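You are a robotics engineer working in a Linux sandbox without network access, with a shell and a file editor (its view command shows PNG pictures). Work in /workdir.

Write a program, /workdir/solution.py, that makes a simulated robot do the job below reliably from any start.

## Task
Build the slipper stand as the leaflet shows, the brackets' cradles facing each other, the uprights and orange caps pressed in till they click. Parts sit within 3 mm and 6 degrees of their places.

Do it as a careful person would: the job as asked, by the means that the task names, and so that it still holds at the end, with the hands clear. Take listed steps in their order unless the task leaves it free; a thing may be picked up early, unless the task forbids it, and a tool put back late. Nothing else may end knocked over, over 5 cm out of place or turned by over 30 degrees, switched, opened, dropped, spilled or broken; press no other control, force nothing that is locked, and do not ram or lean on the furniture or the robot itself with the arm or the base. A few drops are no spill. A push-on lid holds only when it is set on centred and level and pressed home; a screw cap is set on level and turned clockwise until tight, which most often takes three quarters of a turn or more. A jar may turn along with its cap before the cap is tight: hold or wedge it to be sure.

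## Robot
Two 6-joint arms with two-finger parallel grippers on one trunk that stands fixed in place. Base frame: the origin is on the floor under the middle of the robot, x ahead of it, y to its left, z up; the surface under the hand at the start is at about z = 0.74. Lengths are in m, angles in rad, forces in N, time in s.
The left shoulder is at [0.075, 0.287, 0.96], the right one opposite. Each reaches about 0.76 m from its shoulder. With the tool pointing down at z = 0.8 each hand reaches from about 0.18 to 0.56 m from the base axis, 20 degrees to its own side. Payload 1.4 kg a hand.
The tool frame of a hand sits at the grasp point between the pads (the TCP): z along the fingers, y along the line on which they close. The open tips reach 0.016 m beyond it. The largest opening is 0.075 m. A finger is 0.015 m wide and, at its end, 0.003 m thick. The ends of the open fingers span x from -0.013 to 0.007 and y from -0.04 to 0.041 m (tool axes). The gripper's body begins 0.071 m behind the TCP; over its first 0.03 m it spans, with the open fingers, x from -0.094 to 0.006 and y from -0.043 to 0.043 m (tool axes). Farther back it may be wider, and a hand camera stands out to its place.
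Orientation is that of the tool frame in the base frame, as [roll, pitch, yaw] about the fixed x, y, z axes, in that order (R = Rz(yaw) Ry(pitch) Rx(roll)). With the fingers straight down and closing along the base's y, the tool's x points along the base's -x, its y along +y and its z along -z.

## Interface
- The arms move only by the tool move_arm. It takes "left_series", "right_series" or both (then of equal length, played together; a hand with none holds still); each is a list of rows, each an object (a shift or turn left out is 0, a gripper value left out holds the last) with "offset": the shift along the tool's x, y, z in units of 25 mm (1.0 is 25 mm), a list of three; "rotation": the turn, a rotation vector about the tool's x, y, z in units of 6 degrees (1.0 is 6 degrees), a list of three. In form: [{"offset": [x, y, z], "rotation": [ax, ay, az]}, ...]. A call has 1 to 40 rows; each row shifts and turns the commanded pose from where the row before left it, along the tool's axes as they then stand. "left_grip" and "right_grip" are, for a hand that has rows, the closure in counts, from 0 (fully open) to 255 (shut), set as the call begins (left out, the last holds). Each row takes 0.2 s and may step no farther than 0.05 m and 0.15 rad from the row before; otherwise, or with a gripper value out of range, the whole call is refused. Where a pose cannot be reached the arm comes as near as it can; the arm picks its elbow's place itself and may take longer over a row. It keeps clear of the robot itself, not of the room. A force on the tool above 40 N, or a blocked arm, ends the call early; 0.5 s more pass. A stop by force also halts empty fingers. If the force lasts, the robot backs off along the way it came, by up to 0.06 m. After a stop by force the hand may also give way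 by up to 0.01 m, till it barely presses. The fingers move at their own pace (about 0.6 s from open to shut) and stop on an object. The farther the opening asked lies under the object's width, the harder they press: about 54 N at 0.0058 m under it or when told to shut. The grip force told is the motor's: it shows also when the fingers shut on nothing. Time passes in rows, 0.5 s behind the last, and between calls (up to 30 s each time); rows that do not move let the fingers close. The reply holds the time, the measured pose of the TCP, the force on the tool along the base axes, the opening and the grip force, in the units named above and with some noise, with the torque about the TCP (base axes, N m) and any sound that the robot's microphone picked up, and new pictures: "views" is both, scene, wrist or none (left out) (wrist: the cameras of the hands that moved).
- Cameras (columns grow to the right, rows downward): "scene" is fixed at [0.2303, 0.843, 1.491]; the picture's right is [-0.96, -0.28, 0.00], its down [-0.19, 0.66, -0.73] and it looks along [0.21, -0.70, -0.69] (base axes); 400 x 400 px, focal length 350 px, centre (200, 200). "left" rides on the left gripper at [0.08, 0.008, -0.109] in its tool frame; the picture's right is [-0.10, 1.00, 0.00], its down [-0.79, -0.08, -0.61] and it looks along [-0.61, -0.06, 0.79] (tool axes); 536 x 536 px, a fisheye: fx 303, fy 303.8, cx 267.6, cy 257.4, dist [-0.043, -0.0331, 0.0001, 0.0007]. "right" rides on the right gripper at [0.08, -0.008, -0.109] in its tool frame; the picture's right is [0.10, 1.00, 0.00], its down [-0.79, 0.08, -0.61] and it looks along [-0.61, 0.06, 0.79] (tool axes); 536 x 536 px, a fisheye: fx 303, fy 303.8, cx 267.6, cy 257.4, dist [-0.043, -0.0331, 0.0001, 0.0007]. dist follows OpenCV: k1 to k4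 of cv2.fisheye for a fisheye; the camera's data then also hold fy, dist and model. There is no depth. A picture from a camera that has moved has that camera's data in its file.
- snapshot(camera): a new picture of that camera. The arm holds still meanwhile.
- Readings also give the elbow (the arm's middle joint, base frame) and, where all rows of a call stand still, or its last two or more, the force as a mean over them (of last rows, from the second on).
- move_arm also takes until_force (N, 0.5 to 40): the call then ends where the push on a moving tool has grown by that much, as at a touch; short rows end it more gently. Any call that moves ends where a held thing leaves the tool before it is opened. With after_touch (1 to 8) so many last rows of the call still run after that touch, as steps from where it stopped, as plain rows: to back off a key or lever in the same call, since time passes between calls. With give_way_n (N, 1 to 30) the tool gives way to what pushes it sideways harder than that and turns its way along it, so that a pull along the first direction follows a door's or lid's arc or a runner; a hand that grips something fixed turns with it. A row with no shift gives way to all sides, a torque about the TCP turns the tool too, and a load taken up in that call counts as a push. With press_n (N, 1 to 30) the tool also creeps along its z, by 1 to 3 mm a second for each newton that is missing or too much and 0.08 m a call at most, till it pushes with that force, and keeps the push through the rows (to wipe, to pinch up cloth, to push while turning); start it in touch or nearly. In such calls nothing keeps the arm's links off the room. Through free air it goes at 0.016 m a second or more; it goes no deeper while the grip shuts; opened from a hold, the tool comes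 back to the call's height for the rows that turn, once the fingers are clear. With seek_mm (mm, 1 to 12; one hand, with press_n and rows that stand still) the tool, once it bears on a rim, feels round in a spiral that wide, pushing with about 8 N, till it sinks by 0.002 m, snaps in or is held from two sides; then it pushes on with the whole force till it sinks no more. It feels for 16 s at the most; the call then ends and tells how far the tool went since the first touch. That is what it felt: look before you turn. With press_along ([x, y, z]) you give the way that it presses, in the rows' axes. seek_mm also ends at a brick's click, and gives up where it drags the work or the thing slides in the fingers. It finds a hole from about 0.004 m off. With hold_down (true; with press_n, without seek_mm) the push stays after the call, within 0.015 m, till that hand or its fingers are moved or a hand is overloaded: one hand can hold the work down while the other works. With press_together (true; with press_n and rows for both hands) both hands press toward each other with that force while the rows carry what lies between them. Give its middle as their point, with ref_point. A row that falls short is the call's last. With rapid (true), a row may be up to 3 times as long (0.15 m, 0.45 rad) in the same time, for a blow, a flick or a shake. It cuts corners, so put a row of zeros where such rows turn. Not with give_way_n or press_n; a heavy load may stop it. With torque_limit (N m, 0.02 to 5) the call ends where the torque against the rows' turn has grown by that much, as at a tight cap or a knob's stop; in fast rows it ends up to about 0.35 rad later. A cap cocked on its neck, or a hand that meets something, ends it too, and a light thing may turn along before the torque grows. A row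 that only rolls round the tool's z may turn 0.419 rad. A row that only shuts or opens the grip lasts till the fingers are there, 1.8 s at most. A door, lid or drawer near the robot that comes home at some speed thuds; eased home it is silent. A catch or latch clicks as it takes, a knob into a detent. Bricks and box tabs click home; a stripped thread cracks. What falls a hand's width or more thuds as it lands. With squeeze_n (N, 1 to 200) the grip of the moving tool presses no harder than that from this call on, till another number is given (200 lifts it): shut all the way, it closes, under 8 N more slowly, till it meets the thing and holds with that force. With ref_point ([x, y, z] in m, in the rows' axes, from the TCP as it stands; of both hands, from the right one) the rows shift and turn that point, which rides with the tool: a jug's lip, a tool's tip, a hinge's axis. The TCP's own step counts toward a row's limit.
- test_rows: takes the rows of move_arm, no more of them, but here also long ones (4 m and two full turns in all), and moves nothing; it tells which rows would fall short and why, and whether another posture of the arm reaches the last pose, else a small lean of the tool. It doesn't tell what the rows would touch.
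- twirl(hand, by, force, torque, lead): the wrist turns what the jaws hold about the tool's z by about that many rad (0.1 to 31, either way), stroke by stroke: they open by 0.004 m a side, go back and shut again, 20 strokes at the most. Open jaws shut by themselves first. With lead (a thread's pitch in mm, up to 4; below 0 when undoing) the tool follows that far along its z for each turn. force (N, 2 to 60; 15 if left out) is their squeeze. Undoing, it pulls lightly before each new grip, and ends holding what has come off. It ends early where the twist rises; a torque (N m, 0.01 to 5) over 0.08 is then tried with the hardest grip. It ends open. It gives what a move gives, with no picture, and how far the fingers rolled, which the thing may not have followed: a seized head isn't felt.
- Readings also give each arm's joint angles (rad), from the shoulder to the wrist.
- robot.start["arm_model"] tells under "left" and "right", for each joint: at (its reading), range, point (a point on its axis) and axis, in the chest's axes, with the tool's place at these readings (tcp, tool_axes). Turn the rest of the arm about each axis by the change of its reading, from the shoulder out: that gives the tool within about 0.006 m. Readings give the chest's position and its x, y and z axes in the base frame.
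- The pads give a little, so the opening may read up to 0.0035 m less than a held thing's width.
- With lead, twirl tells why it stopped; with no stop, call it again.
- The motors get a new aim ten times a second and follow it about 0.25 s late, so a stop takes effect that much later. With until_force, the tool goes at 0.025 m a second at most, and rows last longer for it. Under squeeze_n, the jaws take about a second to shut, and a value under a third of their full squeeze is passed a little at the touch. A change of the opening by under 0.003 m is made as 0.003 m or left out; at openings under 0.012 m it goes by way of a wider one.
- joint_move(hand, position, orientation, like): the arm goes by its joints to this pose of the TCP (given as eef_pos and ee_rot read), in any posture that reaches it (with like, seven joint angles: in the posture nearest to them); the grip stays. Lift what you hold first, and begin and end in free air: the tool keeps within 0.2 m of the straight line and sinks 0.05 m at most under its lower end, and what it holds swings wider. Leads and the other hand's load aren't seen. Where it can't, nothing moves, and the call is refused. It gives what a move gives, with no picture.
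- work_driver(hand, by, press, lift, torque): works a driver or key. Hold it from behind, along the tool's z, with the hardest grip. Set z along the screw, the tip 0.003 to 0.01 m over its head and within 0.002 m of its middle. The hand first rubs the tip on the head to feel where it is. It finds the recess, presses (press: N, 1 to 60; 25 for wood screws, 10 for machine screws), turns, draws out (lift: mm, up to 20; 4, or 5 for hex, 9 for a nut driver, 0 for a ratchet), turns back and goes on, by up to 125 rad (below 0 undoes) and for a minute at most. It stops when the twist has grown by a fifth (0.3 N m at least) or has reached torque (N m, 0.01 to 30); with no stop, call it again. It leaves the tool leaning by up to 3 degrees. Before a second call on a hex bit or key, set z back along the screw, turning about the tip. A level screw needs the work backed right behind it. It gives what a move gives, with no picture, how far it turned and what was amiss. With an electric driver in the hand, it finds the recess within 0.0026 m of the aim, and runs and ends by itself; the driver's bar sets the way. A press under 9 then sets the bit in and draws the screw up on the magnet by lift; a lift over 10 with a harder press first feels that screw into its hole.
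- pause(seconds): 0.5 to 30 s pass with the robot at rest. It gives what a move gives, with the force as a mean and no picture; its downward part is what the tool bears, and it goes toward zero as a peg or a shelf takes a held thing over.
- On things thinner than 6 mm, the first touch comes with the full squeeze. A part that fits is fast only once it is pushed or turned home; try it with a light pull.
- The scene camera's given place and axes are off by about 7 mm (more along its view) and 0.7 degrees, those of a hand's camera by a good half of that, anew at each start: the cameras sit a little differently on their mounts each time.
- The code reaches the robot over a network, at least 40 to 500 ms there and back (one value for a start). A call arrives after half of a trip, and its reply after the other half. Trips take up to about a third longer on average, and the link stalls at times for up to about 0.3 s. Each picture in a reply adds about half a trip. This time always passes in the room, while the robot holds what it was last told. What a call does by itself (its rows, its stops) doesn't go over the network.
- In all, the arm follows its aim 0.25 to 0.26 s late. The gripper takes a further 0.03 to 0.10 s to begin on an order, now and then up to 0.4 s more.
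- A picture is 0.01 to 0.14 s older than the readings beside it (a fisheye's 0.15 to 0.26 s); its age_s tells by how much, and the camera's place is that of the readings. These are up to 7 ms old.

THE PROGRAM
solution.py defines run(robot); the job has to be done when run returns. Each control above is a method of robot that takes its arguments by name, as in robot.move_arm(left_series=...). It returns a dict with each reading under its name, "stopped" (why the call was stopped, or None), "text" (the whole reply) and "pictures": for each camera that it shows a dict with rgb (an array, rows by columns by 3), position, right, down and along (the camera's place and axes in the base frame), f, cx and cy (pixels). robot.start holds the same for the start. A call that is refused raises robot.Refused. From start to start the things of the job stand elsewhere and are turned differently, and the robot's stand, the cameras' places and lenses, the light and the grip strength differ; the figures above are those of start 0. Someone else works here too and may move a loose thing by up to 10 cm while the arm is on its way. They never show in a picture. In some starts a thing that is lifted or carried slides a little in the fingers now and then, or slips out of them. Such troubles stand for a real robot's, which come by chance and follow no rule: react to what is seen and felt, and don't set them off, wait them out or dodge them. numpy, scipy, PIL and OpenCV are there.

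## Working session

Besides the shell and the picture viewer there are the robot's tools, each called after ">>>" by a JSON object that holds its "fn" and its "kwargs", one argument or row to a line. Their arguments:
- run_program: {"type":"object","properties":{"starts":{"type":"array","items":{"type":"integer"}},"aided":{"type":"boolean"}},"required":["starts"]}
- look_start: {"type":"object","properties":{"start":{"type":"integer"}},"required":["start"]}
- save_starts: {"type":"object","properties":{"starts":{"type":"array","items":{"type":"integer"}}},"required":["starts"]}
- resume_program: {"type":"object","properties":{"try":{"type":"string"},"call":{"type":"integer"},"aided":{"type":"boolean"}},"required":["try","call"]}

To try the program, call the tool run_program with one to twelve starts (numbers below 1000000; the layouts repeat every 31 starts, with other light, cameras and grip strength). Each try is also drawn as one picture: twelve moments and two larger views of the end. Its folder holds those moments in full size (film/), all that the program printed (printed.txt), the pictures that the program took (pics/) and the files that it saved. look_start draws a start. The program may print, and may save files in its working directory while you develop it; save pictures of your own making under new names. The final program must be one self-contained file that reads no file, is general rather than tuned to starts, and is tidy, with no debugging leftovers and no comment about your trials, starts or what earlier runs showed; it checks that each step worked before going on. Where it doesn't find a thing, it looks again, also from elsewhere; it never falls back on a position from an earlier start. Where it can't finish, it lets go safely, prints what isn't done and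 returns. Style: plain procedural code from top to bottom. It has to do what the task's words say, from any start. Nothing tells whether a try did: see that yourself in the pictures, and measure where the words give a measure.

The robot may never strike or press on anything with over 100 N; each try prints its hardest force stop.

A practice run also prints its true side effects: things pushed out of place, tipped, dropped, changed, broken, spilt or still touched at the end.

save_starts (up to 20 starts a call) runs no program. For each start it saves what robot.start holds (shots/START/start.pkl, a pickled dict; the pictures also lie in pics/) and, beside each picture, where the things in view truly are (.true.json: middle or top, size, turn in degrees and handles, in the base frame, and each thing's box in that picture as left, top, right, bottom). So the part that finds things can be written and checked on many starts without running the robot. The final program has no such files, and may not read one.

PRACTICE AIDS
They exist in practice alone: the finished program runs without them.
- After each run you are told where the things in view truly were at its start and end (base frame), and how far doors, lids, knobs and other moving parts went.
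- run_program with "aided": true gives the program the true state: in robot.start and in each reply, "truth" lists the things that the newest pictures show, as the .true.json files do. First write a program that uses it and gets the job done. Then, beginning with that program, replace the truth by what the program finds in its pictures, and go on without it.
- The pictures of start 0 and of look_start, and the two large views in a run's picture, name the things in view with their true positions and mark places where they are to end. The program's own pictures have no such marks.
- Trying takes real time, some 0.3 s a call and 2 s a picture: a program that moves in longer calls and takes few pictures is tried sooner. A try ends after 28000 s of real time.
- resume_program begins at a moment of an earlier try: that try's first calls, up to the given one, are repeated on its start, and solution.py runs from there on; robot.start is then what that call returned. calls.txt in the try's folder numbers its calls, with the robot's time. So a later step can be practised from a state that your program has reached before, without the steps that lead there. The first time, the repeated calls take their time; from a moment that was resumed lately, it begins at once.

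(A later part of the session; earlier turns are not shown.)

```bash
cd /workdir && cat src/5_look.py src/6_plan.py
```

```text
# ---------------------------------------------------------------- looking

def scene_picture(reply):
    """The scene camera's view, and its likeness picture without the arms."""
    view = new_view(reply['pictures']['scene'])
    hidden = np.zeros(view['rgb'].shape[:2], np.uint8)
    for arm in ARMS.values():
        F = frames(arm, arm['q'])
        line = [F[1][:3, 3], F[2][:3, 3], F[3][:3, 3], F[4][:3, 3], F[6][:3, 3] - 0.03 * F[6][:3, 2]]
        for point in carry(inv(view['camera']), np.vstack([np.linspace(a, b, 8) for a, b in zip(line, line[1:])])):
            if point[2] > 0.1:
                radius = int(0.065 * view['focal'][0] / point[2])
                cv2.circle(hidden, project(view, point).astype(int).tolist(), radius, 1, -1)
    return view, likeness(view, hidden > 0)


def find_board(view, image):
    """The board's pose in the base frame, from the scene camera, and how well it agrees with the picture."""
    best = np.array([0.45, 0.06, 0])
    for step, counts, blur in ((0.02, (9, 12, 3), 3), (0.005, (4, 4, 4), 1.5)):
        eye = carry(inv(pose((best[0], best[1], 0.752), Z * best[2])), [view['camera'][:3, 3]])[0]
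        ways = unit(grid(np.arange(-0.2, 0.22, 0.018), np.arange(-0.48, 0.5, 0.018), [0]) - eye)
        depth, stuff, _ = cast([(BOARD, np.eye(4)), (SHAPES['bottom'], pose(STAND_X * X))], eye, ways)
        tries = best + grid(*(np.arange(-n, n + 1) for n in counts)) * (step, step, 3 * step)
        boards = pose(tries * (1, 1, 0) + 0.752 * Z, tries * Z)
        pixels = project(view, carry(inv(view['camera']) @ boards, eye + np.minimum(depth, 1.5)[:, None] * ways))
        scores = agreement(cv2.GaussianBlur(image, (0, 0), blur), pixels, stuff)
        best = tries[scores.argmax()]
    return boards[scores.argmax()], scores.max()


def new_part(kind, T=None):
    """A part has a pose (None while it is lost) or an arm that holds it. What stands on the bottom rides with it."""
    PARTS.append(dict(kind=kind, number=len(PARTS) + 1, pose=T, arm=None, hold=None, rides=kind == 'bottom',
                      done=kind == 'bottom', seen=(0, 0), fresh=T is not None, last=np.array([0, -0.33, 0])))
    return PARTS[-1]


def place_of(part):
    return part['pose'] if part['arm'] is None else tool_of(part['arm']) @ part['hold']


def hand_bodies(arm):
    T = tool_of(arm)
    return [(FINGERS[side], T @ pose(Y * side * arm['width'] / 2)) for side in (-1, 1)] + [(PALM, T)]


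def known_bodies():
    """The board and the parts by their numbers; lost ones have no shape."""
    return [(BOARD, np.eye(4))] + [([], np.eye(4)) if p['pose'] is None else (SHAPES[p['kind']], place_of(p))
                                   for p in PARTS]


def measure_mount(arm, view):
    """Learns from the outlines of the fingers how the camera sits on the hand."""
    def mount(errors):
        return twist(errors[..., 12:18])

    view['camera'], doubt = camera_of(arm, arm['q']), doubt_of(arm, mount, arm['doubt'])
    reaches = (20, 14, 10, 6, 4, 3) if doubt[2, 2] > 0.002 ** 2 else (6, 4, 3)
    twists, after, _, found = fit([view], hand_bodies(arm), [0, 1], [([0, 1, 2], view['camera'], doubt)], reaches)
    if found.sum() > 60:
        learn(arm, mount, untwist(inv(twist(twists[0]))), doubt, after)
        arm['mount_checks'] += 1


def rough_match(view, bodies, own, doubt):
    """The twist of the bodies about the camera with which the picture's dark and wooden areas agree best."""
    pixels = grid(np.arange(4, 536, 7.), np.arange(4, 536, 7.))
    ways, camera = rays(view, pixels), view['camera']
    hidden = (cast(own, camera[:3, 3], ways @ camera[:3, :3].T)[1] > 0) | ~in_picture(view, pixels)
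    hidden = cv2.dilate(hidden.reshape(76, 76).T.astype(np.uint8), np.ones((3, 3), np.uint8))
    image = likeness(view, cv2.resize(hidden, view['rgb'].shape[1::-1], interpolation=cv2.INTER_NEAREST) > 0)
    best, scatter = np.zeros(6), doubt
    for blur in (6, 4, 2.5, 1.5):
        eye, blurred = camera @ inv(twist(best)), cv2.GaussianBlur(image, (0, 0), blur)
        ways = rays(view, RANDOM.uniform(0, 536, (2500, 2))) @ eye[:3, :3].T
        depth, stuff, _ = cast(bodies, eye[:3, 3], ways)
        points, stuff = carry(inv(camera), eye[:3, 3] + depth[:, None] * ways)[stuff > 0], stuff[stuff > 0]
        for _ in range(3):
            tries = RANDOM.multivariate_normal(best, scatter, 120)
            scores = agreement(blurred, project(view, carry(twist(tries), points)), stuff)
            elite = tries[np.argsort(scores - 0.001 * (tries @ inv(doubt) * tries).sum(1))[-20:]]
            best, scatter = elite.mean(0), 0.3 * scatter + 1.1 * np.cov(elite.T)
    return best


def leeway(part):
    """The pivot and the covariance of the small moves that a part may have made."""
    if part['arm'] is not None:
        return tool_of(part['arm']), spread((1.5, 1, 1.5), (0.7, 2, 0.7))
    T = part['pose']
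    if part['kind'] == 'bottom':
        return T, spread((1.5, 1.5, 0.01), (0.003, 0.003, 0.5))
    if part['kind'] == 'tube' and T[2, 2] > 0.9:
        return pose(T[:3, 3] - 0.065 * T[:3, 2]), spread((1, 1, 0.5), (1.5, 1.5, 0.01))
    return pose(T[:3, 3]), spread((3, 3, 0.5), (0.5, 0.5, 2))


def locate(arm, view, watched=()):
    """Finds where the camera truly is, and with it the stand, the watched parts and what the hand holds.

    Where the picture agrees badly with what was known, it searches wider."""
    def camera(errors):
        return camera_of(arm, arm['q'], errors)

    view['camera'], view['hand'], bodies = camera(arm['errors']), hand_bodies(arm), known_bodies()
    world = [0] + [p['number'] for p in PARTS if p['arm'] is None]
    known = [0] + [p['number'] for p in PARTS if p['done'] and p['kind'] in ('bottom', 'tube', 'bracket')]
    watched = [p for p in PARTS if p['arm'] is arm or any(p is w for w in watched) and p['pose'] is not None]
    groups = [([p['number'] for p in PARTS if p['rides']], *leeway(PARTS[0]))]
    groups += [([p['number']], *leeway(p)) for p in watched]
    use = sorted(set(known + [p['number'] for p in watched]))
    new, best = not arm['located'], (0,)
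    for widening in (0.1, 0.1, 1) if new else (0, 0.03, 0.3):
        widened = arm['doubt'] + widening * FIRST_DOUBT * (np.arange(24) < 12)
        doubt, rough = doubt_of(arm, camera, widened), np.zeros(6)
        if widening:
            own = [b for k, b in enumerate(bodies) if k not in world] + view['hand']
            rough = rough_match(view, [bodies[k] for k in world], own, doubt)
        turn = shifted(view['camera'], rough)
        moved = [(s, turn @ T if k in world else T) for k, (s, T) in enumerate(bodies)]
        pivots = [(members, turn @ pivot if members[0] in world else pivot, c) for members, pivot, c in groups]
        twists, after, count, found = fit([view], moved, use, [(world, view['camera'], doubt)] + pivots, (7, 5, 3, 2.5))
        share = found[known].sum() / max(count[known].sum(), 80)
        if share > best[0] + 0.08:
            best = share, widened, twist(twists[0]) @ twist(rough), doubt, after, twists[1:], count, found
        if best[0] > 0.72:
            break
    view['share'] = best[0]
    if best[0] < (0.68 if new else 0.5):
        return False
    _, arm['doubt'], move, doubt, after, twists, count, found = best
    learn(arm, camera, untwist(inv(move)), doubt, after)
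    view['camera'], view['hand'], arm['located'] = camera(arm['errors']), hand_bodies(arm), True
    for (members, pivot, _), six in list(zip(groups, twists))[::-1]:
        for part in (PARTS[k - 1] for k in members):
            part['seen'] = count[part['number']], found[part['number']]
            if found[members].sum() > 0.4 * count[members].sum():
                key, move = ('pose', shifted(pivot, six)) if part['arm'] is None else ('hold', twist(six))
                part[key] = move @ part[key]
    return True


def look(arm, *watched):
    view = new_view(arm['robot'].snapshot(camera=arm['hand'])['pictures'][arm['hand']])
    arm['q'] = joints(arm, view['camera'] @ inv(arm['mount']))
    arm['doubt'] = arm['doubt'] + np.diag(np.pad(BACKLASH, (18, 0)) ** 2 / 4)
    if arm['held'] is None and arm['mount_checks'] < 3 and arm['width'] < 0.04:
        measure_mount(arm, view)
    view['sure'] = locate(arm, view, watched)
    return view


# ---------------------------------------------------------------- room to move

def beads(a, b, radius, spacing):
    """Balls (x, y, z, radius) along a line."""
    points = np.linspace(a, b, int(np.ceil(norm(np.subtract(b, a)) / spacing)) + 1)
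    return np.c_[points, np.broadcast_to(radius, len(points))]


def finger_balls():
    rows = []
    for z in (0.013, 0.008, 0.002, -0.005, -0.013, -0.023, -0.034, -0.046, -0.058):
        x0, x1, inner, outer = (np.interp(-z, -FINGER[:, 0], column) for column in FINGER.T[1:])
        thick, thin = (outer - inner) / 2, (min(outer, 0.006) - inner) / 2
        row = beads((x1 - thick, inner + thick, z), (x0 + thin, inner + thin, z), 0, 0.005 + 0.7 * thick)
        row[:, 3] = np.linspace(thick, thin, len(row)) * 1.15
        rows.append(row)
    return np.vstack(rows + [beads((-0.082, 0.011, -0.068), (-0.005, 0.011, -0.068), 0.014, 0.016)])


FINGER_BALLS = finger_balls()
LINK_BALLS = {2: beads((-0.06, 0, 0.08), (-0.06, 0, 0.245), 0.046, 0.04),
              3: np.array([(-0.058, 0, 0.074, 0.046)]),
              6: np.vstack([np.c_[grid(np.linspace(-0.08, -0.008, 5), np.linspace(-0.034, 0.034, 5), [-0.082]),
                                  np.full(25, 0.02)],
                            beads((-0.044, 0, -0.115), (-0.044, 0, -0.19), 0.036, 0.025),
                            beads((-0.005, 0, -0.122), (0.06, 0, -0.12), 0.012, 0.014), [(0.088, 0, -0.119, 0.026)]])}
PART_BALLS = {'tube': beads(-0.0685 * Z, 0.0685 * Z, 0.007, 0.01),
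              'rod': beads(-0.147 * Z, 0.147 * Z, 0.0065, 0.012),
              'cap': np.array([(0, 0, 0, 0.012), (0, 0, -0.011, 0.005)]),
              'bracket': np.vstack([beads((-0.095, 0, z), (0.095, 0, z), 0.013, 0.016) for z in (0.01, 0.028)])}
LEAFLET = solid([(x, y, z) for x, z in ((0.21, TABLE_TOP), (0.34, 0.26), (0.45, TABLE_TOP)) for y in (-0.2, 0.3)], 0)
ROOM = [box((-1, 1), (-1, 1), (-0.1, TABLE_TOP), 0), LEAFLET, box((-0.05, 0.5), (0.45, 0.9), (TABLE_TOP, 0.09), 0)]
TRUNK = [box((-0.18, 0.178), (-0.44, 0.44), (0.83, 0.9), 0), cylinder(0.05, 0.9, 1.6, 0),
         cylinder(0.065, 0.9, 1.0, 0, pose((0.065, 0.3, 0))), cylinder(0.065, 0.9, 1.0, 0, pose((0.065, -0.3, 0)))]


def moved_balls(T, balls):
    centres = carry(T, balls[:, :3])
    return np.concatenate([centres, np.broadcast_to(balls[:, 3:], centres.shape[:-1] + (1,))], -1)


def hand_balls(opening):
    one = FINGER_BALLS + (0, opening / 2, 0, 0)
    return np.vstack([one, one * (1, -1, 1, 1), LINK_BALLS[6]])


def arm_balls(arm, q, opening, load=None):
    """Balls that fill the forearm, the hand and what it holds."""
    F, hand = true_frames(arm, q), hand_balls(opening)
    if load is not None:
        hand = np.vstack([hand, moved_balls(load['hold'], PART_BALLS[load['kind']])])
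    return np.concatenate([moved_balls(F[6], hand)] + [moved_balls(F[k], LINK_BALLS[k]) for k in (2, 3)], -2)


def obstacles(arm, but=None):
    parts = [(SHAPES[p['kind']], p['pose']) for p in PARTS if p['pose'] is not None and p['arm'] is None and p is not but]
    return [(BOARD[:1] + BOARD[2:] + ROOM, np.eye(4)), (TRUNK, base_of(arm))] + parts


def clearance(balls, bodies, horizon=0.02):
    """For each set of balls, its least gap to the bodies and a measure of how hemmed in it is."""
    flat = balls.reshape(-1, 4).astype(np.float32)
    low, high = (np.ascontiguousarray((flat[:, :3] + side * (flat[:, 3:] + horizon)).T) for side in (-1, 1))
    least, crowding = np.full(balls[..., 0, 0].size, horizon), np.zeros(balls[..., 0, 0].size)
    for shape, T in bodies:
        for s in (s for s in shape if s['stuff'] != HOLE):
            corners = carry(T, s['corners']).astype(np.float32)
            a, b = corners.min(0), corners.max(0)
            near = np.flatnonzero((low[2] < b[2]) & (low[1] < b[1]) & (high[1] > a[1]))
            near = near[(low[0, near] < b[0]) & (high[0, near] > a[0]) & (high[2, near] > a[2])]
            if len(near):
                planes = (s['planes'] @ inv(T)).astype(np.float32)
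                gap = np.full(len(least), horizon, np.float32)
                np.minimum.at(gap, near // balls.shape[-2],
                              (planes[:, :3] @ flat[near, :3].T + planes[:, 3:]).max(0) - flat[near, 3])
                least = np.minimum(least, gap)
                crowding += np.exp(-np.maximum(gap, 0) / 0.004) - np.exp(-horizon / 0.004)
    return least.reshape(balls.shape[:-2]), crowding.reshape(balls.shape[:-2])


def strain(arm, q):
    """How awkward joint angles are; infinite out of range, with a straight elbow or the wrist over the base."""
    low, high = np.maximum(arm['limits'][:, 0], (-1.7, -0.9, 0.42, -9, -1.3, -9)), arm['limits'][:, 1]
    room = np.minimum(q - low, np.minimum(high, (1.7, 9, 2.85, 9, 1.3, 9)) - q)
    wrist = 0.264 * np.sin(q[..., 1]) + 0.252 * np.sin(q[..., 1] + q[..., 2] - 0.24) + 0.074 * np.sin(q[..., 1:4].sum(-1))
    cost = 2 * np.exp(-np.maximum(room, 0) / 0.12).sum(-1) + 0.4 * q[..., 4] ** 2 + 0.15 * q[..., 5] ** 2
    return np.where((room.min(-1) > 0.07) & (wrist > 0.08), cost + np.exp((0.08 - wrist) / 0.03), np.inf)


def route(arm, goal, opening):
    """Rows of joint angles that lead to the goal with room to spare, or None."""
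    start, bodies = arm['q'], obstacles(arm)
    lifts = np.array([(0, -1, 0, 0, 0, 0), (0, 0, -1, 1, 0, 0), (0, -1, 0.6, 0.4, 0, 0), (0, 0, 0, -1, 0, 0)])
    best = (-np.inf, None)
    for size in (0.08, 0.16, 0.25, 0.35, 0.45, 0.55, 0.65, 0.75):
        vias = np.array([start, goal]) + size * (RANDOM.random((14, 2, 4)) * (1, 1, 1, 0.5) @ lifts
                                                 + RANDOM.normal(0, 0.15, (14, 2, 6)))
        vias[::2] += RANDOM.uniform(0, 0.4, (7, 2, 1)) * np.array([goal - start, start - goal])
        vias = np.clip(vias, arm['limits'][:, 0] + 0.08, arm['limits'][:, 1] - 0.08)
        vias[..., 2] = np.maximum(vias[..., 2], 0.45)
        paths = []
        for corners in [[start, goal]] * (best[1] is None) + [[start, *via, goal] for via in vias]:
            counts = (np.abs(np.diff(corners, axis=0)) * (12, 11, 10, 7, 6, 6)).sum(1) * 1.5
            paths.append(np.vstack([start, eased(corners, counts)]))
        paths.sort(key=len)
        balls = arm_balls(arm, np.vstack(paths), opening, arm['held'])
        cuts = np.cumsum([len(p) for p in paths])[:-1]
        for path, gap, tips in zip(paths, np.split(clearance(balls, bodies, 0.03)[0], cuts),
                                   np.split(balls[:, 0, :3], cuts)):
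            wanted = np.min([gap[end] - 0.002 + 0.2 * norm(tips - tips[end], axis=1) for end in (0, -1)], 0)
            spare = (gap - np.minimum(wanted, 0.025)).min()
            if spare > best[0] and gap.min() > min(0.003, gap[0] - 0.001):
                best = (spare, np.vstack([path[2:-1:2], path[-1:]]))
            if best[0] >= 0:
                return best[1]
    return best[1]


def travel(arm, goal, opening=None):
    """Takes the tool to a pose, round whatever is in the way. The other arm gets out of the way first."""
    for other in ARMS.values():
        if other is not arm and not other['parked']:
            park(other)
    path = route(arm, joints_for(arm, goal), max(arm['width'], opening or 0))
    return path is not None and follow(arm, path, opening)


def park(arm):
    side = 1 if arm['hand'] == 'left' else -1
    path = route(arm, np.array([side * 0.45, -0.3, 1.75, 1.2, 0, 0]), arm['width'])
    arm['parked'] = path is not None and follow(arm, path)


def aimed(yaw, pitch):
    """The tool's turn for fingers that point down, tilted forward by pitch, the camera on the near side."""
    return spin(Z, yaw) @ spin(Y, np.pi - pitch)


def viewpoint(arm, point, distance, variety=0):
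    """The cost and pose of the tool with which its camera best sees a point; variety is a random share of the cost."""
    turns, sight = aimed(*(grid(np.arange(-120, 121, 10), np.arange(-30, 61, 10)) * DEG).T), unit(Z - 0.25 * X)
    tools = pose(point) @ turns @ pose(-arm['mount'][:3, 3] - distance * sight)
    q = joints_for(arm, tools)
    cost = strain(arm, q) + 6 * (1 + tools[:, 2, :3] @ sight) + variety * RANDOM.random(len(q))
    cost[clearance(arm_balls(arm, q, arm['width'], arm['held']), obstacles(arm), 0.03)[0] < 0.02] = np.inf
    return cost.min(), tools[cost.argmin()]


# ---------------------------------------------------------------- grasps

def round_grasps(places, depth, step):
    """Grasps of a round part by the place on its axis and the slant (first index) and the side (second)."""
    holds = grid(places, np.arange(-180, 180, step) * DEG)
    return (pose(holds[:, None, :1] * Z) @ aimed(np.arange(0, 360, 10) * DEG, holds[:, 1:]) @ pose(-depth * Z))


def bracket_grasps():
    """Across the width from above, across the height from either side, and, to roll it, by a cradle or a sleeve."""
    x, slant, side = grid(np.linspace(-0.05, 0.05, 5), np.arange(-60, 61, 10) * DEG, (0, np.pi)).T
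    grasps = [pose(np.outer(x, X) + (0, -0.002, 0.014)) @ aimed(side, slant) @ pose(-0.005 * Z)]
    grasps += [pose(np.outer(x, X) + 0.0175 * Z) @ spin(X, roll) @ aimed(side, slant) @ pose(-0.008 * Z)
               for roll in (-np.pi / 2, np.pi / 2)]
    for xs, y, z in ((CRADLES[1:3], -0.0075, 0.029), ((-HALF_DEPTH, HALF_DEPTH), 0, 0.04)):
        x, slant, side = grid(xs, np.arange(-130, 131, 10) * DEG, (-np.pi / 2, np.pi / 2)).T
        grasps += [pose(np.outer(x, X) + (0, y, z)) @ aimed(side, slant) @ pose(-0.011 * Z)]
    return np.concatenate(grasps)[:, None]


GRASPS = {'tube': round_grasps(np.linspace(-0.06, 0.06, 9), 0.003, 10),
          'rod': round_grasps(np.linspace(-0.1, -0.04, 4), 0.004, 10),
          'cap': round_grasps([0.002, -0.003], 0.01, 10),
          'bracket': bracket_grasps()}


def thickness(kind, hold):
    """A part's width between the fingers; hold is its pose in the tool's frame."""
    if kind == 'bracket':
        return hold[..., 1, :3] ** 2 @ (0.022, 0.0215, 0.027)
    return {'tube': 0.013, 'rod': 0.012, 'cap': 0.0236}[kind]


def raised(T, height):
    return pose(height * Z) @ T


def backed(T, distance):
    """A tool pose drawn back, between straight up and along the fingers."""
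    return pose(distance * unit(Z - T[..., :3, 2])) @ T


def grasp_costs(arm, part, seat):
    """For each way of holding it, the cost of the best grasp of the part in a seat, and that grasp."""
    kind, T = part['kind'], seat_pose(seat)
    grasps = GRASPS[kind]
    tools, cost = T @ grasps, np.full(grasps.shape[:2], np.inf)
    tip = carry(inv(grasps[:, 0]), [TIPS[kind]])
    in_sight = unit(carry(inv(arm['mount']), tip))[..., 2] > np.cos((47 if seat['depth'] else 75) * DEG)
    good = in_sight & (tools[..., 2, 2] < 0.2)
    if kind == 'bracket' and seat['depth']:
        good &= np.abs(grasps[..., 2, 1]) + np.abs(grasps[..., 0, 1]) < 0.5
    if good.any():
        cost[good] = (1.5 * (1 + tools[good][:, 2, 2]) ** 2 + 2 * np.exp(4 * tools[good][:, 2, :3] @ arm['mount'][:3, 2])
                      + strain(arm, joints_for(arm, tools[good])))
    cost += 12 * norm(tip, axis=-1)
    opening = np.min(thickness(kind, inv(grasps))) + 0.016
    bodies = obstacles(arm, part) + [(SHAPES[kind], T)]
    for way, weight in ((raised(tools, 0.04), 0), (backed(tools, 0.05), 1), (tools, 2),
                        (backed(tools, 0.022), 1)):
        good = np.isfinite(cost)
        if good.any():
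            q = joints_for(arm, way[good])
            cost[good] += 0.2 * strain(arm, q)
            if weight:
                gap, crowding = clearance(arm_balls(arm, q, opening), bodies)
                cost[good] += np.where(gap > 0.0012, weight * crowding, np.inf)
    return cost.min(1), grasps[np.arange(len(grasps)), cost.argmin(1)]


# ---------------------------------------------------------------- seats

SPOTS = RANDOM.uniform((-0.15, -0.42, -np.pi), (0.1, 0.2, np.pi), (3, 3000, 3))


def new_seat(T, depth=0, rides=False):
    """A place for a part, which goes in by depth from above. One that rides is given in the bottom's frame."""
    return dict(pose=T, depth=depth, rides=rides, final=False)


def seat_pose(seat):
    return PARTS[0]['pose'] @ seat['pose'] if seat['rides'] else seat['pose']


def final_seats(kind):
    """The places of a kind of part in the stand, in the order of work: left before right, far before near."""
    corners = grid([HALF_WIDTH, -HALF_WIDTH], [HALF_DEPTH, -HALF_DEPTH])[:, ::-1]
    places = {'tube': [pose((x, y, SOCKET_TOP - DEPTHS['tube'] + 0.075)) for x, y in corners],
              'bracket': [pose((0, -HALF_WIDTH, BRACKET_Z), np.pi * Z), pose((0, HALF_WIDTH, BRACKET_Z))],
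              'rod': [pose((x, 0, BRACKET_Z + 0.0217), X * np.pi / 2) for x in CRADLES],
              'cap': [pose((x, y, BRACKET_Z + 0.0452)) for x, y in corners]}
    return [new_seat(T, DEPTHS[kind], True) for T in places[kind]]


def half_way_seats(part):
    """Free seats in which a part can be left, to be taken anew or by the other hand."""
    kind = part['kind']
    seats = [] if kind == 'rod' else final_seats(kind)
    if kind == 'bracket':
        seats += [new_seat(s['pose'] @ spin(Z, np.pi), s['depth'], True) for s in seats]
    others = [p['pose'][:3, 3] for p in PARTS if p is not part and p['pose'] is not None]
    seats = [s for s in seats if norm(others - seat_pose(s)[:3, 3], axis=1).min() > 0.02]
    as_it_lies = max(RESTS[kind], key=lambda rest: rest[2, :3] @ place_of(part)[2, :3])
    rests = {'tube': [], 'rod': [], 'bracket': RESTS[kind][:1], 'cap': RESTS[kind][:2]}[kind]
    for rest, spots in zip(rests + [as_it_lies] * (kind != 'tube'), SPOTS):
        places = pose(spots * (1, 1, 0), spots * Z) @ rest
        balls = moved_balls(places, PART_BALLS[kind])
        bodies = obstacles(ARMS['left'], part)[1:] + [(BOARD[2:], np.eye(4))]
        gap = clearance(np.concatenate([balls, balls + (0, 0, 0.02, 0)], 1), bodies)[0]
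        free = (np.abs(balls[..., :2]) < (0.16, 0.43)).all((1, 2)) & (gap > (0.018 if kind == 'cap' else 0.01))
        seats += [new_seat(T) for T in places[free][:40 if kind == 'cap' else 70]]
    return seats


def next_move(part, goal, half_way):
    """The first of the moves that take a part to its goal most easily, straight or by the half-way seats."""
    turns = [np.eye(4), spin(X, np.pi)] if part['kind'] == 'rod' else [np.eye(4)]
    seats = [new_seat(part['pose'] @ turn) for turn in turns]
    seats += [dict(goal, pose=goal['pose'] @ turn, final=True) for turn in turns] + half_way
    table = [[grasp_costs(arm, part, seat) for arm in ARMS.values()] for seat in seats]
    costs = np.array([[cost for cost, _ in row] for row in table], np.float32).reshape(len(seats), -1)
    steps = np.array([(row + costs).min(1) for row in costs]) + [5 + 100 * seat['depth'] for seat in seats]
    rest = np.array([0 if seat['final'] else np.inf for seat in seats])
    for _ in range(4):
        rest[2 * len(turns):] = (steps + rest).min(1)[2 * len(turns):]
    total = (steps + rest)[:len(turns)]
    a, b = np.unravel_index(total.argmin(), total.shape)
    hand, hold = divmod((costs[a] + costs[b]).argmin(), len(GRASPS[part['kind']]))
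    grasp, there = table[a][hand][1][hold], table[b][hand][1][hold]
    return dict(cost=total.min(), part=part, arm=list(ARMS.values())[hand], grasp=turns[a] @ grasp,
                seat=dict(seats[b], pose=seats[b]['pose'] @ there @ inv(turns[a] @ grasp)))


def best_move(parts, goal):
    """The next move towards filling a seat with one of the parts; its cost is infinite if there is none."""
    moves = sorted((next_move(part, goal, []) for part in parts), key=lambda move: move['cost'])
    best = moves[0]
    for move in sorted(moves, key=lambda move: -move['part']['pose'][2, 2]):
        if best['cost'] > (22 if move is moves[0] else 30):
            best = min(best, next_move(move['part'], goal, half_way_seats(move['part'])), key=lambda m: m['cost'])
    return best
```

```bash
cd /workdir && cat src/7_search.py src/8_handle.py
```

```text
# ---------------------------------------------------------------- searching

def evidence(view, kind):
    """A picture of how much each pixel looks like a part of this kind that is not accounted for, weighted by,
    and with, a second that is 0 where the view can't tell."""
    camera, pixels = view['camera'], grid(np.arange(1.5, 536, 4), np.arange(1.5, 536, 4))[:, ::-1]
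    bodies = known_bodies() + view['hand'] + [([LEAFLET], np.eye(4))]
    stuff = cast(bodies, camera[:3, 3], rays(view, pixels) @ camera[:3, :3].T)[1]
    stuff = (stuff * in_picture(view, pixels)).reshape(134, 134).astype(np.uint8).repeat(4, 0).repeat(4, 1)
    around = cv2.medianBlur(view['rgb'].astype(np.uint8), 51).astype(np.float32)
    light, warm, red = np.subtract(tones(view['rgb']), tones(around))
    alike = {'cap': (ORANGE,), 'bracket': BLACK + (HOLE, METAL)}.get(kind, (METAL, DARK, HOLE))
    hidden = cv2.dilate(np.isin(stuff, alike + (UNKNOWN, HAND)).astype(np.uint8), np.ones((9, 9), np.uint8)) > 0
    if kind == 'cap':
        value = red / 0.1 - 0.3
    elif kind == 'bracket':
        closed = cv2.morphologyEx(cv2.blur(tones(view['rgb'])[0], (3, 3)), cv2.MORPH_CLOSE, np.ones((101, 101)))
        value = (closed - tones(view['rgb'])[0] - 0.3) / 0.3
    else:
        value = np.select([np.isin(stuff, (WOOD, PEG)), stuff == CLOTH], [-warm / 0.07, light / 0.6], np.abs(light) / 0.2)
    return (np.dstack([np.clip(value, 0, 1), np.ones_like(value)]) * ~hidden[..., None]).astype(np.float32)


def lines(tries):
    """Poses whose x axes are lines, from rows of place, heading and slope."""
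    return pose(tries[..., :3], tries[..., 3:4] * Z) @ spin(Y, tries[..., 4])


def support(kind, views, images, tries):
    """How well the views bear out a part along each of the lines: it is seen all along, and not past its ends."""
    half = HALF_LENGTHS[kind]
    points = np.outer(np.r_[np.linspace(-half, half, 13) * 0.85, -half - 0.012, half + 0.012], X)
    total = 0
    for view, image in zip(views, images):
        total = total + sample(image, project(view, carry(inv(view['camera']) @ lines(tries), points)))
    seen = (total[..., 0] + 0.05) / (total[..., 1] + 0.3)
    return seen[:, :-2].mean(1) - 0.12 * seen[:, -2:].sum(1) - 0.1 * tries[:, 4] ** 2 - 10 * (tries[:, 2] - 0.015) ** 2


def candidates(kind, views):
    """The lines along which a part of this kind most likely lies."""
    images, seeds = [evidence(view, kind) for view in views], []
    for view, image in zip(views, images):
        likely = np.argwhere(cv2.blur(image[..., 0], (5, 5)) > 0.5)[:, ::-1]
        if len(likely):
            eye, ways = view['camera'][:3, 3], rays(view, RANDOM.choice(likely, 2000)) @ view['camera'][:3, :3].T
            seeds += [eye + ways * (RANDOM.uniform(-0.005, 0.045, (2000, 1)) - eye[2]) / np.minimum(ways[:, 2:], -0.1)]
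    if not seeds:
        return []
    tries = np.vstack(seeds)
    tries = np.c_[tries, RANDOM.uniform(0, np.pi, len(tries)), np.zeros(len(tries))]
    tries[:, :3] += lines(tries)[:, :3, 0] * RANDOM.uniform(-0.7, 0.7, (len(tries), 1)) * HALF_LENGTHS[kind]
    images = [cv2.GaussianBlur(image, (0, 0), 5) for image in images]
    scores, found = support(kind, views, images, tries), []
    while len(found) < 4 and scores.max() > 0.25:
        best = tries[scores.argmax()]
        scatter = np.diag([0.008, 0.008, 0.008, 0.06, 0.08 * (kind != 'cap')]) ** 2
        for _ in range(10):
            near = RANDOM.multivariate_normal(best, scatter, 150)
            elite = near[np.argsort(support(kind, views, images, near))[-25:]]
            best, scatter = elite.mean(0), 0.4 * scatter + np.cov(elite.T)
        found.append(lines(best))
        for T in (found[-1], lines(tries[scores.argmax()])):
            scores[(np.abs(carry(inv(T), tries[:, :3])) < (HALF_LENGTHS[kind] + 0.01, 0.02, 1)).all(1)] = 0
    return found


def ways_to_lie(kind, line):
    """The poses that a part may have along a line, each with the covariance of its error."""
    if kind != 'cap':
        middle = pose((0, 0, -0.019 * (kind == 'bracket')))
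        rests = RESTS[kind][:1 if kind == 'tube' else 4]
        return [(line @ spin(Z, yaw) @ pose(turn=untwist(rest)[3:]) @ middle, spread((8, 5, 4), (5, 2, 2)))
                for rest in rests for yaw in (0, np.pi)[:1 if kind == 'rod' else 2]]
    depth, stuff, _ = cast(known_bodies(), line[:3, 3] + 0.01 * Z, -Z[None])
    ground = pose(line[:3, 3] + (0.01 - depth[0]) * Z)
    if stuff[0] == HOLE:
        return [(ground @ pose(0.0085 * Z), spread((3, 3, 2), 0.5))]
    return [(ground @ spin(Z, yaw) @ rest, spread((3, 3, 0.5), (0.5, 0.5, 15 * rest[0, 2] + 0.01)))
            for rest in RESTS[kind] for yaw in np.arange(8 if rest[0, 2] > 0.1 else 1) * np.pi / 4]


def tried(kind, T, doubt, pivot, views, reaches):
    """Fits a part to the views. Returns a score that counts outlines found and missed, and the pose."""
    bodies, number = known_bodies(), len(PARTS) + 1
    twists, _, count, found = fit(views, bodies + [(SHAPES[kind], T)], [number], [([number], pivot, doubt)], reaches)
    T = shifted(pivot, twists[0]) @ T
    corners = carry(T, np.vstack([s['corners'] for s in SHAPES[kind]]))
    sunk = -clearance(np.pad(corners, ((0, 0), (0, 1)))[None], [(BOARD[:1] + ROOM[:1], np.eye(4))])[0][0]
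    return found[number] - (0.55 + 100 * max(sunk - 0.002, 0)) * count[number], T


def identify(kind, line, views):
    """The score and the pose of a part near a line that fits the views best."""
    views = [v for v in views if in_picture(v, project(v, carry(inv(v['camera']), line[None, :3, 3]))[0], -40)]
    pivot, results = pose(line[:3, 3]) if kind == 'cap' else line, []
    for T, doubt in ways_to_lie(kind, line):
        best = tried(kind, T, doubt, pivot, views, (8, 4, 3) if kind == 'cap' else (16, 11, 7, 4))
        for six in RANDOM.multivariate_normal(np.zeros(6), 0.5 * doubt, 0 if kind == 'cap' else 5):
            best = max(best, tried(kind, shifted(pivot, six) @ best[1], doubt, pivot, views, (5, 3)), key=first)
        results.append((*best, doubt))
    results.sort(key=first)
    DEBUG.append([(six_(T), round(s, 1)) for s, T, _ in results[::-1]])
    results = [tried(kind, T, doubt, pivot, views, (4, 3, 2.5)) for _, T, doubt in results[-4:]]
    DEBUG.append(sorted([(six_(T), round(s, 1)) for s, T in results], key=lambda r: -r[1]))
    return max(results, key=first)


def view_of(point, distance, variety=0):
    """A picture of a point, as a list of one or none, by the hand that is better placed for it."""
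    for more in (0, 2):
        ways = [(*viewpoint(arm, point, distance, variety + more), arm) for arm in ARMS.values() if arm['held'] is None]
        cost, T, arm = min(ways, key=lambda way: way[0] + 0.5 * way[2]['parked'])
        if np.isfinite(cost) and travel(arm, T, 0.03):
            view = look(arm)
            if view['sure']:
                return [view]
    return []


def lose(part):
    part.update(last=place_of(part)[:3, 3] * (1, 1, 0), pose=None, arm=None, done=False, rides=False)


def pick_out(views):
    """Finds what it can of the lost parts in the views."""
    for kind in LEAST_SCORE:
        lost = [p for p in PARTS if p['kind'] == kind and p['pose'] is None]
        for part in lost:
            results = []
            for line in candidates(kind, views):
                results.append(identify(kind, line, views))
                if results[-1][0] > 3 * LEAST_SCORE[kind]:
                    break
            score, T = max(results, key=first, default=(0, None))
            if score < LEAST_SCORE[kind]:
                break
            part.update(pose=T, fresh=False)


def search(part):
    """Looks for a lost part: round where it last was, then all over the board and the table."""
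    last, views = np.clip(part['last'], (-0.1, -0.4, 0), (0.1, 0.38, 0)), []
    points = grid((-0.08, 0.09), np.linspace(-0.42, 0.38, 6), [0])
    for point in [last + 0.05 * Y, last - 0.05 * Y, *points[np.argsort(norm(points - last, axis=1))]]:
        views += view_of(point, 0.28, 1)
        if len(views) > 1:
            pick_out(sorted(views, key=lambda view: norm(view['camera'][:2, 3] - point[:2]))[:3])
        if part['pose'] is not None:
            return True
    return False


def inspect(part):
    """Makes sure from near by how a part lies."""
    kind, T = part['kind'], part['pose']
    middle = carry(T, [0.019 * Z * (kind == 'bracket')])[0]
    long = (T @ inv(RESTS[kind][0]))[:3, 0]
    line = lines(np.r_[middle, np.arctan2(long[1], long[0]), -np.arcsin(long[2])])
    reach = 0.5 * HALF_LENGTHS[kind] * long + 0.02 * RANDOM.normal(size=3) * (1, 1, 0)
    views = [v for side in (-1, 1) for v in view_of(middle + side * reach, 0.17 if kind == 'cap' else 0.22, 1.5)]
    part['pose'] = None
    score, part['pose'] = identify(kind, line, views) if views else (0, T)
    part['fresh'] = True
    if score < LEAST_SCORE[kind]:
        lose(part)
        pick_out(views)


LEAST_SCORE = {'cap': 6, 'bracket': 25, 'rod': 20, 'tube': 12}
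DEBUG = []
def six_(T): return np.r_[T[:3, 3] * 1000, T[:3, 2] * 10, T[:3, 1] * 10].round().astype(int).tolist()


# ---------------------------------------------------------------- handling

SLACKS = {kind: np.r_[np.array(place) / 1000, np.array(turn) * DEG] for kind, place, turn in (
    ('tube', (0.5, 0.5, 1.5), (1, 1, 4)), ('bracket', (0.5, 0.5, 1.5), (1, 0.5, 0.25)),
    ('rod', (1, 0.6, 1.5), (0.4, 4, 0.4)), ('cap', (0.5, 0.5, 1.5), (2, 2, 5)), ('hand', (1, 1, 1), (1.5, 1.5, 2)))}


def is_missing(part):
    count, found = part['seen']
    return count > 12 and found < 0.4 * count


def is_held(arm):
    """Whether the part is still between the fingers; if not, it is lost."""
    part = arm['held']
    if part is not None and arm['width'] < 0.004:
        lose(part)
        arm['held'] = None
    return arm['held'] is not None


def withdraw(arm, opening):
    send(arm, [arm['aim']] * 3, opening)
    return glide(arm, backed(tool_of(arm), 0.05))


def pick(arm, part, grasp):
    """Takes a part and lifts it; says whether the hand has it."""
    width, origin = float(thickness(part['kind'], inv(grasp))), np.zeros(3)
    if not travel(arm, backed(part['pose'] @ grasp, 0.05), width + 0.016):
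        return False
    for distance in (0.022, 0.008):
        if not look(arm, part)['sure']:
            return False
        if is_missing(part):
            lose(part)
            return False
        glide(arm, backed(part['pose'] @ grasp, distance))
    settle(arm, backed(part['pose'] @ grasp, 0.006), origin, 2 * SLACKS['hand'])
    settle(arm, part['pose'] @ grasp, origin, SLACKS['hand'])
    offset = untwist(inv(tool_of(arm)) @ part['pose'] @ grasp) * (1, 0, 1, 0, 1, 0)
    send(arm, [arm['aim']] * 4, 0)
    if abs(arm['width'] + 0.001 - width) > 0.004:
        withdraw(arm, width + 0.016)
        part['fresh'] = False
        return False
    part.update(arm=arm, hold=twist(offset) @ inv(grasp), rides=False)
    arm['held'] = part
    glide(arm, raised(tool_of(arm), 0.04), 0.008)
    return is_held(arm)


def lower(arm, goal, tip, slack, depth):
    """Goes down to just past the goal in small steps, till the part is held up. In a hole it lets that guide it."""
    stalls = 0
    for _ in range(20):
        miss = miss_of(arm, goal, tip)
        if miss[2] > 0.0015 or stalls == 2:
            break
        step = miss * np.r_[[depth + miss[2] < 0.005] * 2, 1, 1, 1, 1]
        step[2] = -0.004
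        if not nudge(arm, step, tip, slack):
            resync(arm)
            break
        stalls = stalls + 1 if miss_of(arm, goal, tip)[2] < miss[2] + 0.0012 else 0


def push(arm, force, point):
    """Bears down at a point on the tool, by commanding each joint as far on as it will give under that force."""
    give = jacobian(arm, arm['q'], carry(tool_of(arm), [point])[0])[2] * -force / STIFFNESS
    arm['sense'] = np.clip(give / 0.01, -1, 1)
    if not send(arm, np.linspace(arm['aim'], arm['q'] + give + lag_of(arm, arm['sense']), 3)[1:]):
        resync(arm)


def press(arm, point, most):
    """Presses harder and harder till there is a click, and relaxes; says whether it clicked."""
    arm['heard'] = ''
    for force in range(6, most + 1, 3):
        push(arm, force, point)
        if 'snap' in arm['heard']:
            break
    push(arm, 0, point)
    return 'snap' in arm['heard']


def put(arm, part, seat):
    """Takes the held part to a seat and lowers it in; says whether it went in."""
    kind, depth = part['kind'], seat['depth']
    slack = SLACKS[kind] if depth else 2 * SLACKS['hand']

    def goal(height):
        return raised(seat_pose(seat), height) @ inv(part['hold'])

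    def tip():
        return carry(part['hold'], [TIPS[kind]])[0]

    look(arm)
    for _ in range(2):
        if travel(arm, goal(depth + 0.02)) or not is_held(arm):
            break
    for attempt in range(6):
        for height, loose in ((0.008, 2), (0.003, 1))[:2 if depth else 1]:
            if not is_held(arm):
                return False
            look(arm)
            settle(arm, goal(depth + height), tip(), loose * slack)
        lower(arm, goal(0), tip(), slack, depth)
        if not depth or not is_held(arm):
            return is_held(arm)
        look(arm)
        miss = miss_of(arm, goal(0), tip())
        if -miss[2] < LOOSE_BY[kind] + 0.0025 and norm(miss[:2]) < 0.004:
            return True
        glide(arm, raised(tool_of(arm), depth + 0.008 + miss[2]), 0.006)
    return False


LOOSE_BY = {'tube': 0.005, 'bracket': 0.005, 'rod': 0.001, 'cap': 0.004}


def let_go(arm):
    part = arm['held']
    push(arm, 0, np.zeros(3))
    part.update(pose=place_of(part), arm=None, fresh=True)
    arm['held'] = None
    withdraw(arm, arm['width'] + 0.016)


def make_move(move):
    arm, part, seat = move['arm'], move['part'], move['seat']
    if not pick(arm, part, move['grasp']):
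        return
    seated = put(arm, part, seat)
    if seated and seat['final'] and part['kind'] in ('tube', 'cap'):
        seated = press(arm, carry(part['hold'], [TIPS[part['kind']]])[0], 30)
    if is_held(arm):
        let_go(arm)
        if seated:
            part.update(pose=seat_pose(seat) if seat['final'] else part['pose'], rides=seat['rides'])
        look(arm, part)
        if seated and seat['final']:
            part.update(pose=seat_pose(seat), done=True)


def fill(kind, goal):
    """Brings a part of this kind to a seat of the stand; says whether that worked."""
    parts = [p for p in PARTS if p['kind'] == kind and not p['done']]
    for _ in range(10):
        known = [p for p in parts if p['pose'] is not None]
        if not known:
            if not search(parts[0]):
                return False
            continue
        move = best_move(known, goal)
        if not move['part']['fresh']:
            inspect(move['part'])
        elif np.isfinite(move['cost']):
            make_move(move)
        if any(p['done'] for p in parts):
            return True
    return False


def get_bearings(robot):
    """Finds the board and the parts, and lets each hand learn where it truly is."""
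    for hand in ('left', 'right'):
        ARMS[hand] = new_arm(robot, hand)
    new_part('bottom', pose(STAND_X * X))
    for x, y in HOLDERS:
        new_part('tube', pose((x, y, 0.075)))
    for y in FORKS:
        new_part('rod', pose((0, y, 0.016), Y * np.pi / 2))
    for kind in ['bracket'] * 2 + ['cap'] * 4:
        new_part(kind)
    board, score = find_board(*scene_picture(robot.start))
    for arm in ARMS.values():
        arm['board'] = board
    for arm in ARMS.values():
        park(arm)
    board, score = max((board, score), find_board(*scene_picture(robot.snapshot(camera='scene'))), key=lambda b: b[1])
    for arm in ARMS.values():
        arm['board'] = board
    for point, distance in (((0, 0.22, 0), 0.33), ((0, 0.33, 0), 0.26), ((-0.08, 0.2, 0), 0.22)):
        view_of(np.array(point), distance)
    pick_out([view for point, distance in (((0, -0.2, 0), 0.33), ((-0.08, -0.36, 0), 0.3), ((0.1, -0.33, 0), 0.3))
              for view in view_of(np.array(point), distance)])
```

```bash
cd /workdir && cat dev/dbg.py dev/log.py dev/y1.py dev/mk.sh dev/st.py
```

```text
# ================================================================ DEV ONLY
import copy, pickle, time, functools, traceback
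np.set_printoptions(precision=1, suppress=True, linewidth=220)
DBG = dict(n=0, t=0.0, looks=[], calls=[], checks={})
def six(T): return untwist(T) * np.r_[[1000] * 3, [1 / DEG] * 3]
def mm(v): return np.asarray(v) * np.r_[[1000] * 3, [1 / DEG] * 3][:len(v)]
LOG = []
def say(*a): LOG.append(' '.join(['[%d %.0fs]' % (DBG['n'], DBG['t'])] + [str(x) for x in a]))
def snapshot_state():
    robots = {h: a.pop('robot') for h, a in ARMS.items()}
    extra = {k: globals()[k] for k in ('SEATS', 'VIEWS', 'HOME') if k in globals() and k != 'VIEWS'}
    s = pickle.dumps((ARMS, PARTS, extra))
    for h, r in robots.items(): ARMS[h]['robot'] = r
    return s
def restore_state(s, robot):
    a, p, extra = pickle.loads(s)
    ARMS.clear(); ARMS.update(a); PARTS[:] = p
    for k, v in extra.items():
        g = globals()[k]; g.clear(); (g.update if isinstance(g, dict) else g.extend)(v)
    for arm in ARMS.values(): arm['robot'] = robot
def checkpoint(name):
    DBG['checks'][name] = (DBG['n'], snapshot_state()); say('CHECKPOINT', name)
class Proxy:
    def __init__(s, r): s.r = r; s.start = r.start; s.Refused = r.Refused
    def __getattr__(s, name):
        def call(**k):
            rep = getattr(s.r, name)(**k); DBG['n'] += 1; DBG['t'] = rep.get('time_s', DBG['t'])
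            DBG['calls'].append((DBG['n'], name, {a: b for a, b in rep.items() if a not in ('pictures',)},
                                 {h: (a['aim'].copy(), a['sense'].copy()) for h, a in ARMS.items()}))
            if 'truth' in rep: DBG['truth'] = rep['truth']
            tail = [l for l in rep['text'].split('\n') if l and not l.startswith(('left_', 'right_', 'time_s', 'chest', 'left joints', 'right joints', 'stops so far'))]
            if name != 'snapshot' and tail: say('TEXT', name, ' / '.join(tail)[:300])
            return rep
        return call
def wrap(name):
    def deco(f):
        old = globals()[name]; globals()[name] = functools.partial(f, old); return f
    return deco
@wrap('locate')
def _locate(old, arm, view, watched=()):
    DBG['looks'].append((DBG['n'], arm['hand'], snapshot_state(), [p['number'] for p in watched]))
    ps = [PARTS[0]] + [p for p in PARTS[1:] if p['pose'] is not None and (p['arm'] is arm or any(p is w for w in watched))]
    was = [(p['pose'] if p['arm'] is None else p['hold']).copy() for p in ps]
    before = tool_of(arm); ok = old(arm, view, watched)
    def diff(a, b): return mm(np.r_[b[:3, 3] - a[:3, 3], untwist(b @ inv(a))[3:]])
    say('look', arm['hand'], ok, '%.2f' % view['share'], 'jump', -mm(miss_of(arm, before, np.zeros(3)))[:3], 'stand', diff(was[0], ps[0]['pose'])[[0, 1, 5]],
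        *['| %s%d %d/%d %s' % (p['kind'], p['number'], p['seen'][1], p['seen'][0], diff(w, p['pose'] if p['arm'] is None else p['hold'])) for p, w in zip(ps[1:], was[1:])])
    return ok
def dump():
    pickle.dump(DBG, open('dbg.pkl', 'wb')); open('log.txt', 'w').write('\n'.join(LOG) + '\n')
def truth_of(name):
    b = DBG.get('board')
    return [(mm(np.array(t['centre']) - b), t['yaw'], t['tilt']) for t in DBG.get('truth', []) if name in t['name']]
def true_offset(part):
    """estimated minus true centre, mm"""
    if 'board' not in DBG or part['pose'] is None: return ''
    kind = part['kind']; c = carry(place_of(part), [{'bracket': (0, -0.0006, 0.02025), 'cap': (0, 0, -0.00375), 'bottom': (0, 0, 0.023)}.get(kind, (0, 0, 0))])[0]
    L = [t for t in DBG.get('truth', []) if kind in t['name']]
    if not L: return '(unseen)'
    t = min(L, key=lambda t: norm(np.array(t['centre']) - DBG['board'] - c))
    return 'ERR%s@%s y%s t%s' % (mm(c + DBG['board'] - t['centre']), mm(np.array(t['centre']) - DBG['board']).round().astype(int), t['yaw'], t['tilt'])
def name(p): return '%s%d' % (p['kind'], p['number'])
@wrap('look')
def _look(old, arm, *watched):
    v = old(arm, *watched)
    ps = [p for p in PARTS if p['arm'] is arm or any(p is w for w in watched)]
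    if ps and 'board' in DBG: say('   truth', *[name(p) + ' ' + true_offset(p) for p in ps], '| stand', true_offset(PARTS[0])[:19])
    return v
@wrap('settle')
def _settle(old, arm, goal, point, slack, **k):
    n = DBG['n']; m = mm(miss_of(arm, goal, point)); r = old(arm, goal, point, slack, **k)
    say('  settle', m, '->', mm(miss_of(arm, goal, point)), 'n', DBG['n'] - n, r); return r
@wrap('lower')
def _lower(old, arm, goal, tip, slack, depth):
    DBG['trace'] = (goal, tip, []); r = old(arm, goal, tip, slack, depth)
    say('  lower', ' '.join(DBG.pop('trace')[2]), 'end', mm(miss_of(arm, goal, tip)), 'F', arm['force']); return r
@wrap('nudge')
def _nudge(old, arm, miss, point, slack):
    r = old(arm, miss, point, slack)
    if 'trace' in DBG: DBG['trace'][2].append('(%.1f %.1f %.1f)' % tuple(mm(miss_of(arm, *DBG['trace'][:2]))[:3]))
    return r
@wrap('push')
def _push(old, arm, force, point):
    T = tool_of(arm); old(arm, force, point); say('  push', force, 'moved', -mm(miss_of(arm, T, point)), 'F', arm['force'], 'w', arm['width'])
@wrap('travel')
def _travel(old, arm, goal, opening=None):
    t = DBG['t']; r = old(arm, goal, opening)
    say('  travel', arm['hand'], r, '%.0fs' % (DBG['t'] - t), 'miss', mm(miss_of(arm, goal, np.zeros(3)))[:3], 'q', (arm['q'] / DEG).round().astype(int), 'w', arm['width']); return r
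@wrap('best_move')
def _best_move(old, parts, goal):
    t = time.process_time(); m = old(parts, goal)
    say('PLAN', name(m['part']), m['arm']['hand'], 'cost %.1f' % m['cost'], 'grasp', six(m['grasp']).round().astype(int), 'to', six(seat_pose(m['seat'])).round().astype(int), 'final' * m['seat']['final'], 'cpu %.0f' % (time.process_time() - t))
    return m
@wrap('make_move')
def _make_move(old, move):
    checkpoint('move%d' % len(DBG['checks'])); old(move); say('MOVED', name(move['part']), 'done' * move['part']['done'])
for _f in ('pick', 'put', 'press', 'search'):
    def _g(old, *a, _f=_f, **k):
        r = old(*a, **k); say(_f.upper(), r, *(['w', a[0]['width']] if _f == 'pick' else [])); return r
    wrap(_f)(_g)
@wrap('lose')
def _lose(old, part):
    old(part); say('LOST', name(part))
@wrap('pick_out')
def _pick_out(old, views):
    lost = [p for p in PARTS if p['pose'] is None]; t = time.process_time(); old(views)
    say('PICK_OUT', len(views), 'cpu %.0f' % (time.process_time() - t), *['%s %s;' % (name(p), None if p['pose'] is None else six_(p['pose'])) for p in lost])
@wrap('inspect')
def _inspect(old, part):
    old(part); say('INSPECT', name(part), str(DEBUG[-1][:3]).replace('np.float64', ''), true_offset(part))
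def begin(robot):
    robot = Proxy(robot)
    if 'STATE' in globals(): restore_state(STATE, robot); return robot
    if 'truth' in robot.start:
        DBG['truth'] = robot.start['truth']
        rod = min((t for t in DBG['truth'] if 'rod' in t['name']), key=lambda t: t['centre'][1])
        DBG['board'] = np.array(rod['centre']) - (0, 0.221, 0.016)
    get_bearings(robot)
    return robot
def run(robot):
    try:
        begin(robot)
        for kind in ('tube', 'bracket'):
            for goal in final_seats(kind):
                if any(p['done'] and norm(p['pose'][:3, 3] - seat_pose(goal)[:3, 3]) < 0.01 for p in PARTS): continue
                if DBG['t'] > 700 or not fill(kind, goal): raise Exception('stop')
    except Exception: say(traceback.format_exc()); print(traceback.format_exc()[-300:])
    dump()
#!/bin/bash
# usage: mk.sh [extra dev files] -> solution.py and build/sol.py
cd /workdir
cat src/*.py > build/sol.py
cat build/sol.py "$@" > solution.py
python -m py_compile solution.py && wc -l solution.py
# st.py RUN checkpoint|look:N  -> dev/_state.py ; prints call number
import sys,pickle,glob,base64,zlib
run=glob.glob(f'/workdir/runs/{sys.argv[1]}*')[0]
D=pickle.load(open(run+'/dbg.pkl','rb')); key=sys.argv[2]
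if key.startswith('look:'):
    n,_,s=[l for l in D['looks'] if l[0]==int(key[5:])][0]
else: n,s=D['checks'][key]
open('/workdir/dev/_state.py','w').write('\nimport base64,zlib\nSTATE=zlib.decompress(base64.b64decode(%r))\nDBG["n"]=%d\nDBG["board"]=np.array(%r)\n'%(base64.b64encode(zlib.compress(s)),n,list(map(float,D.get('board',[0,0,0])))))
print(run.split('/')[-1],'call',n)
```

```bash
cd /workdir && dev/mk.sh dev/dbg.py dev/log.py dev/y1.py && ls runs
```

```text
1534 solution.py
002_start1
004_start1
005_start11
006_start24
007_start1
008_start1
009_start0
009_start11
009_start12
009_start14
009_start15
009_start2
009_start22
009_start24
009_start26
009_start30
009_start8
009_start9
```

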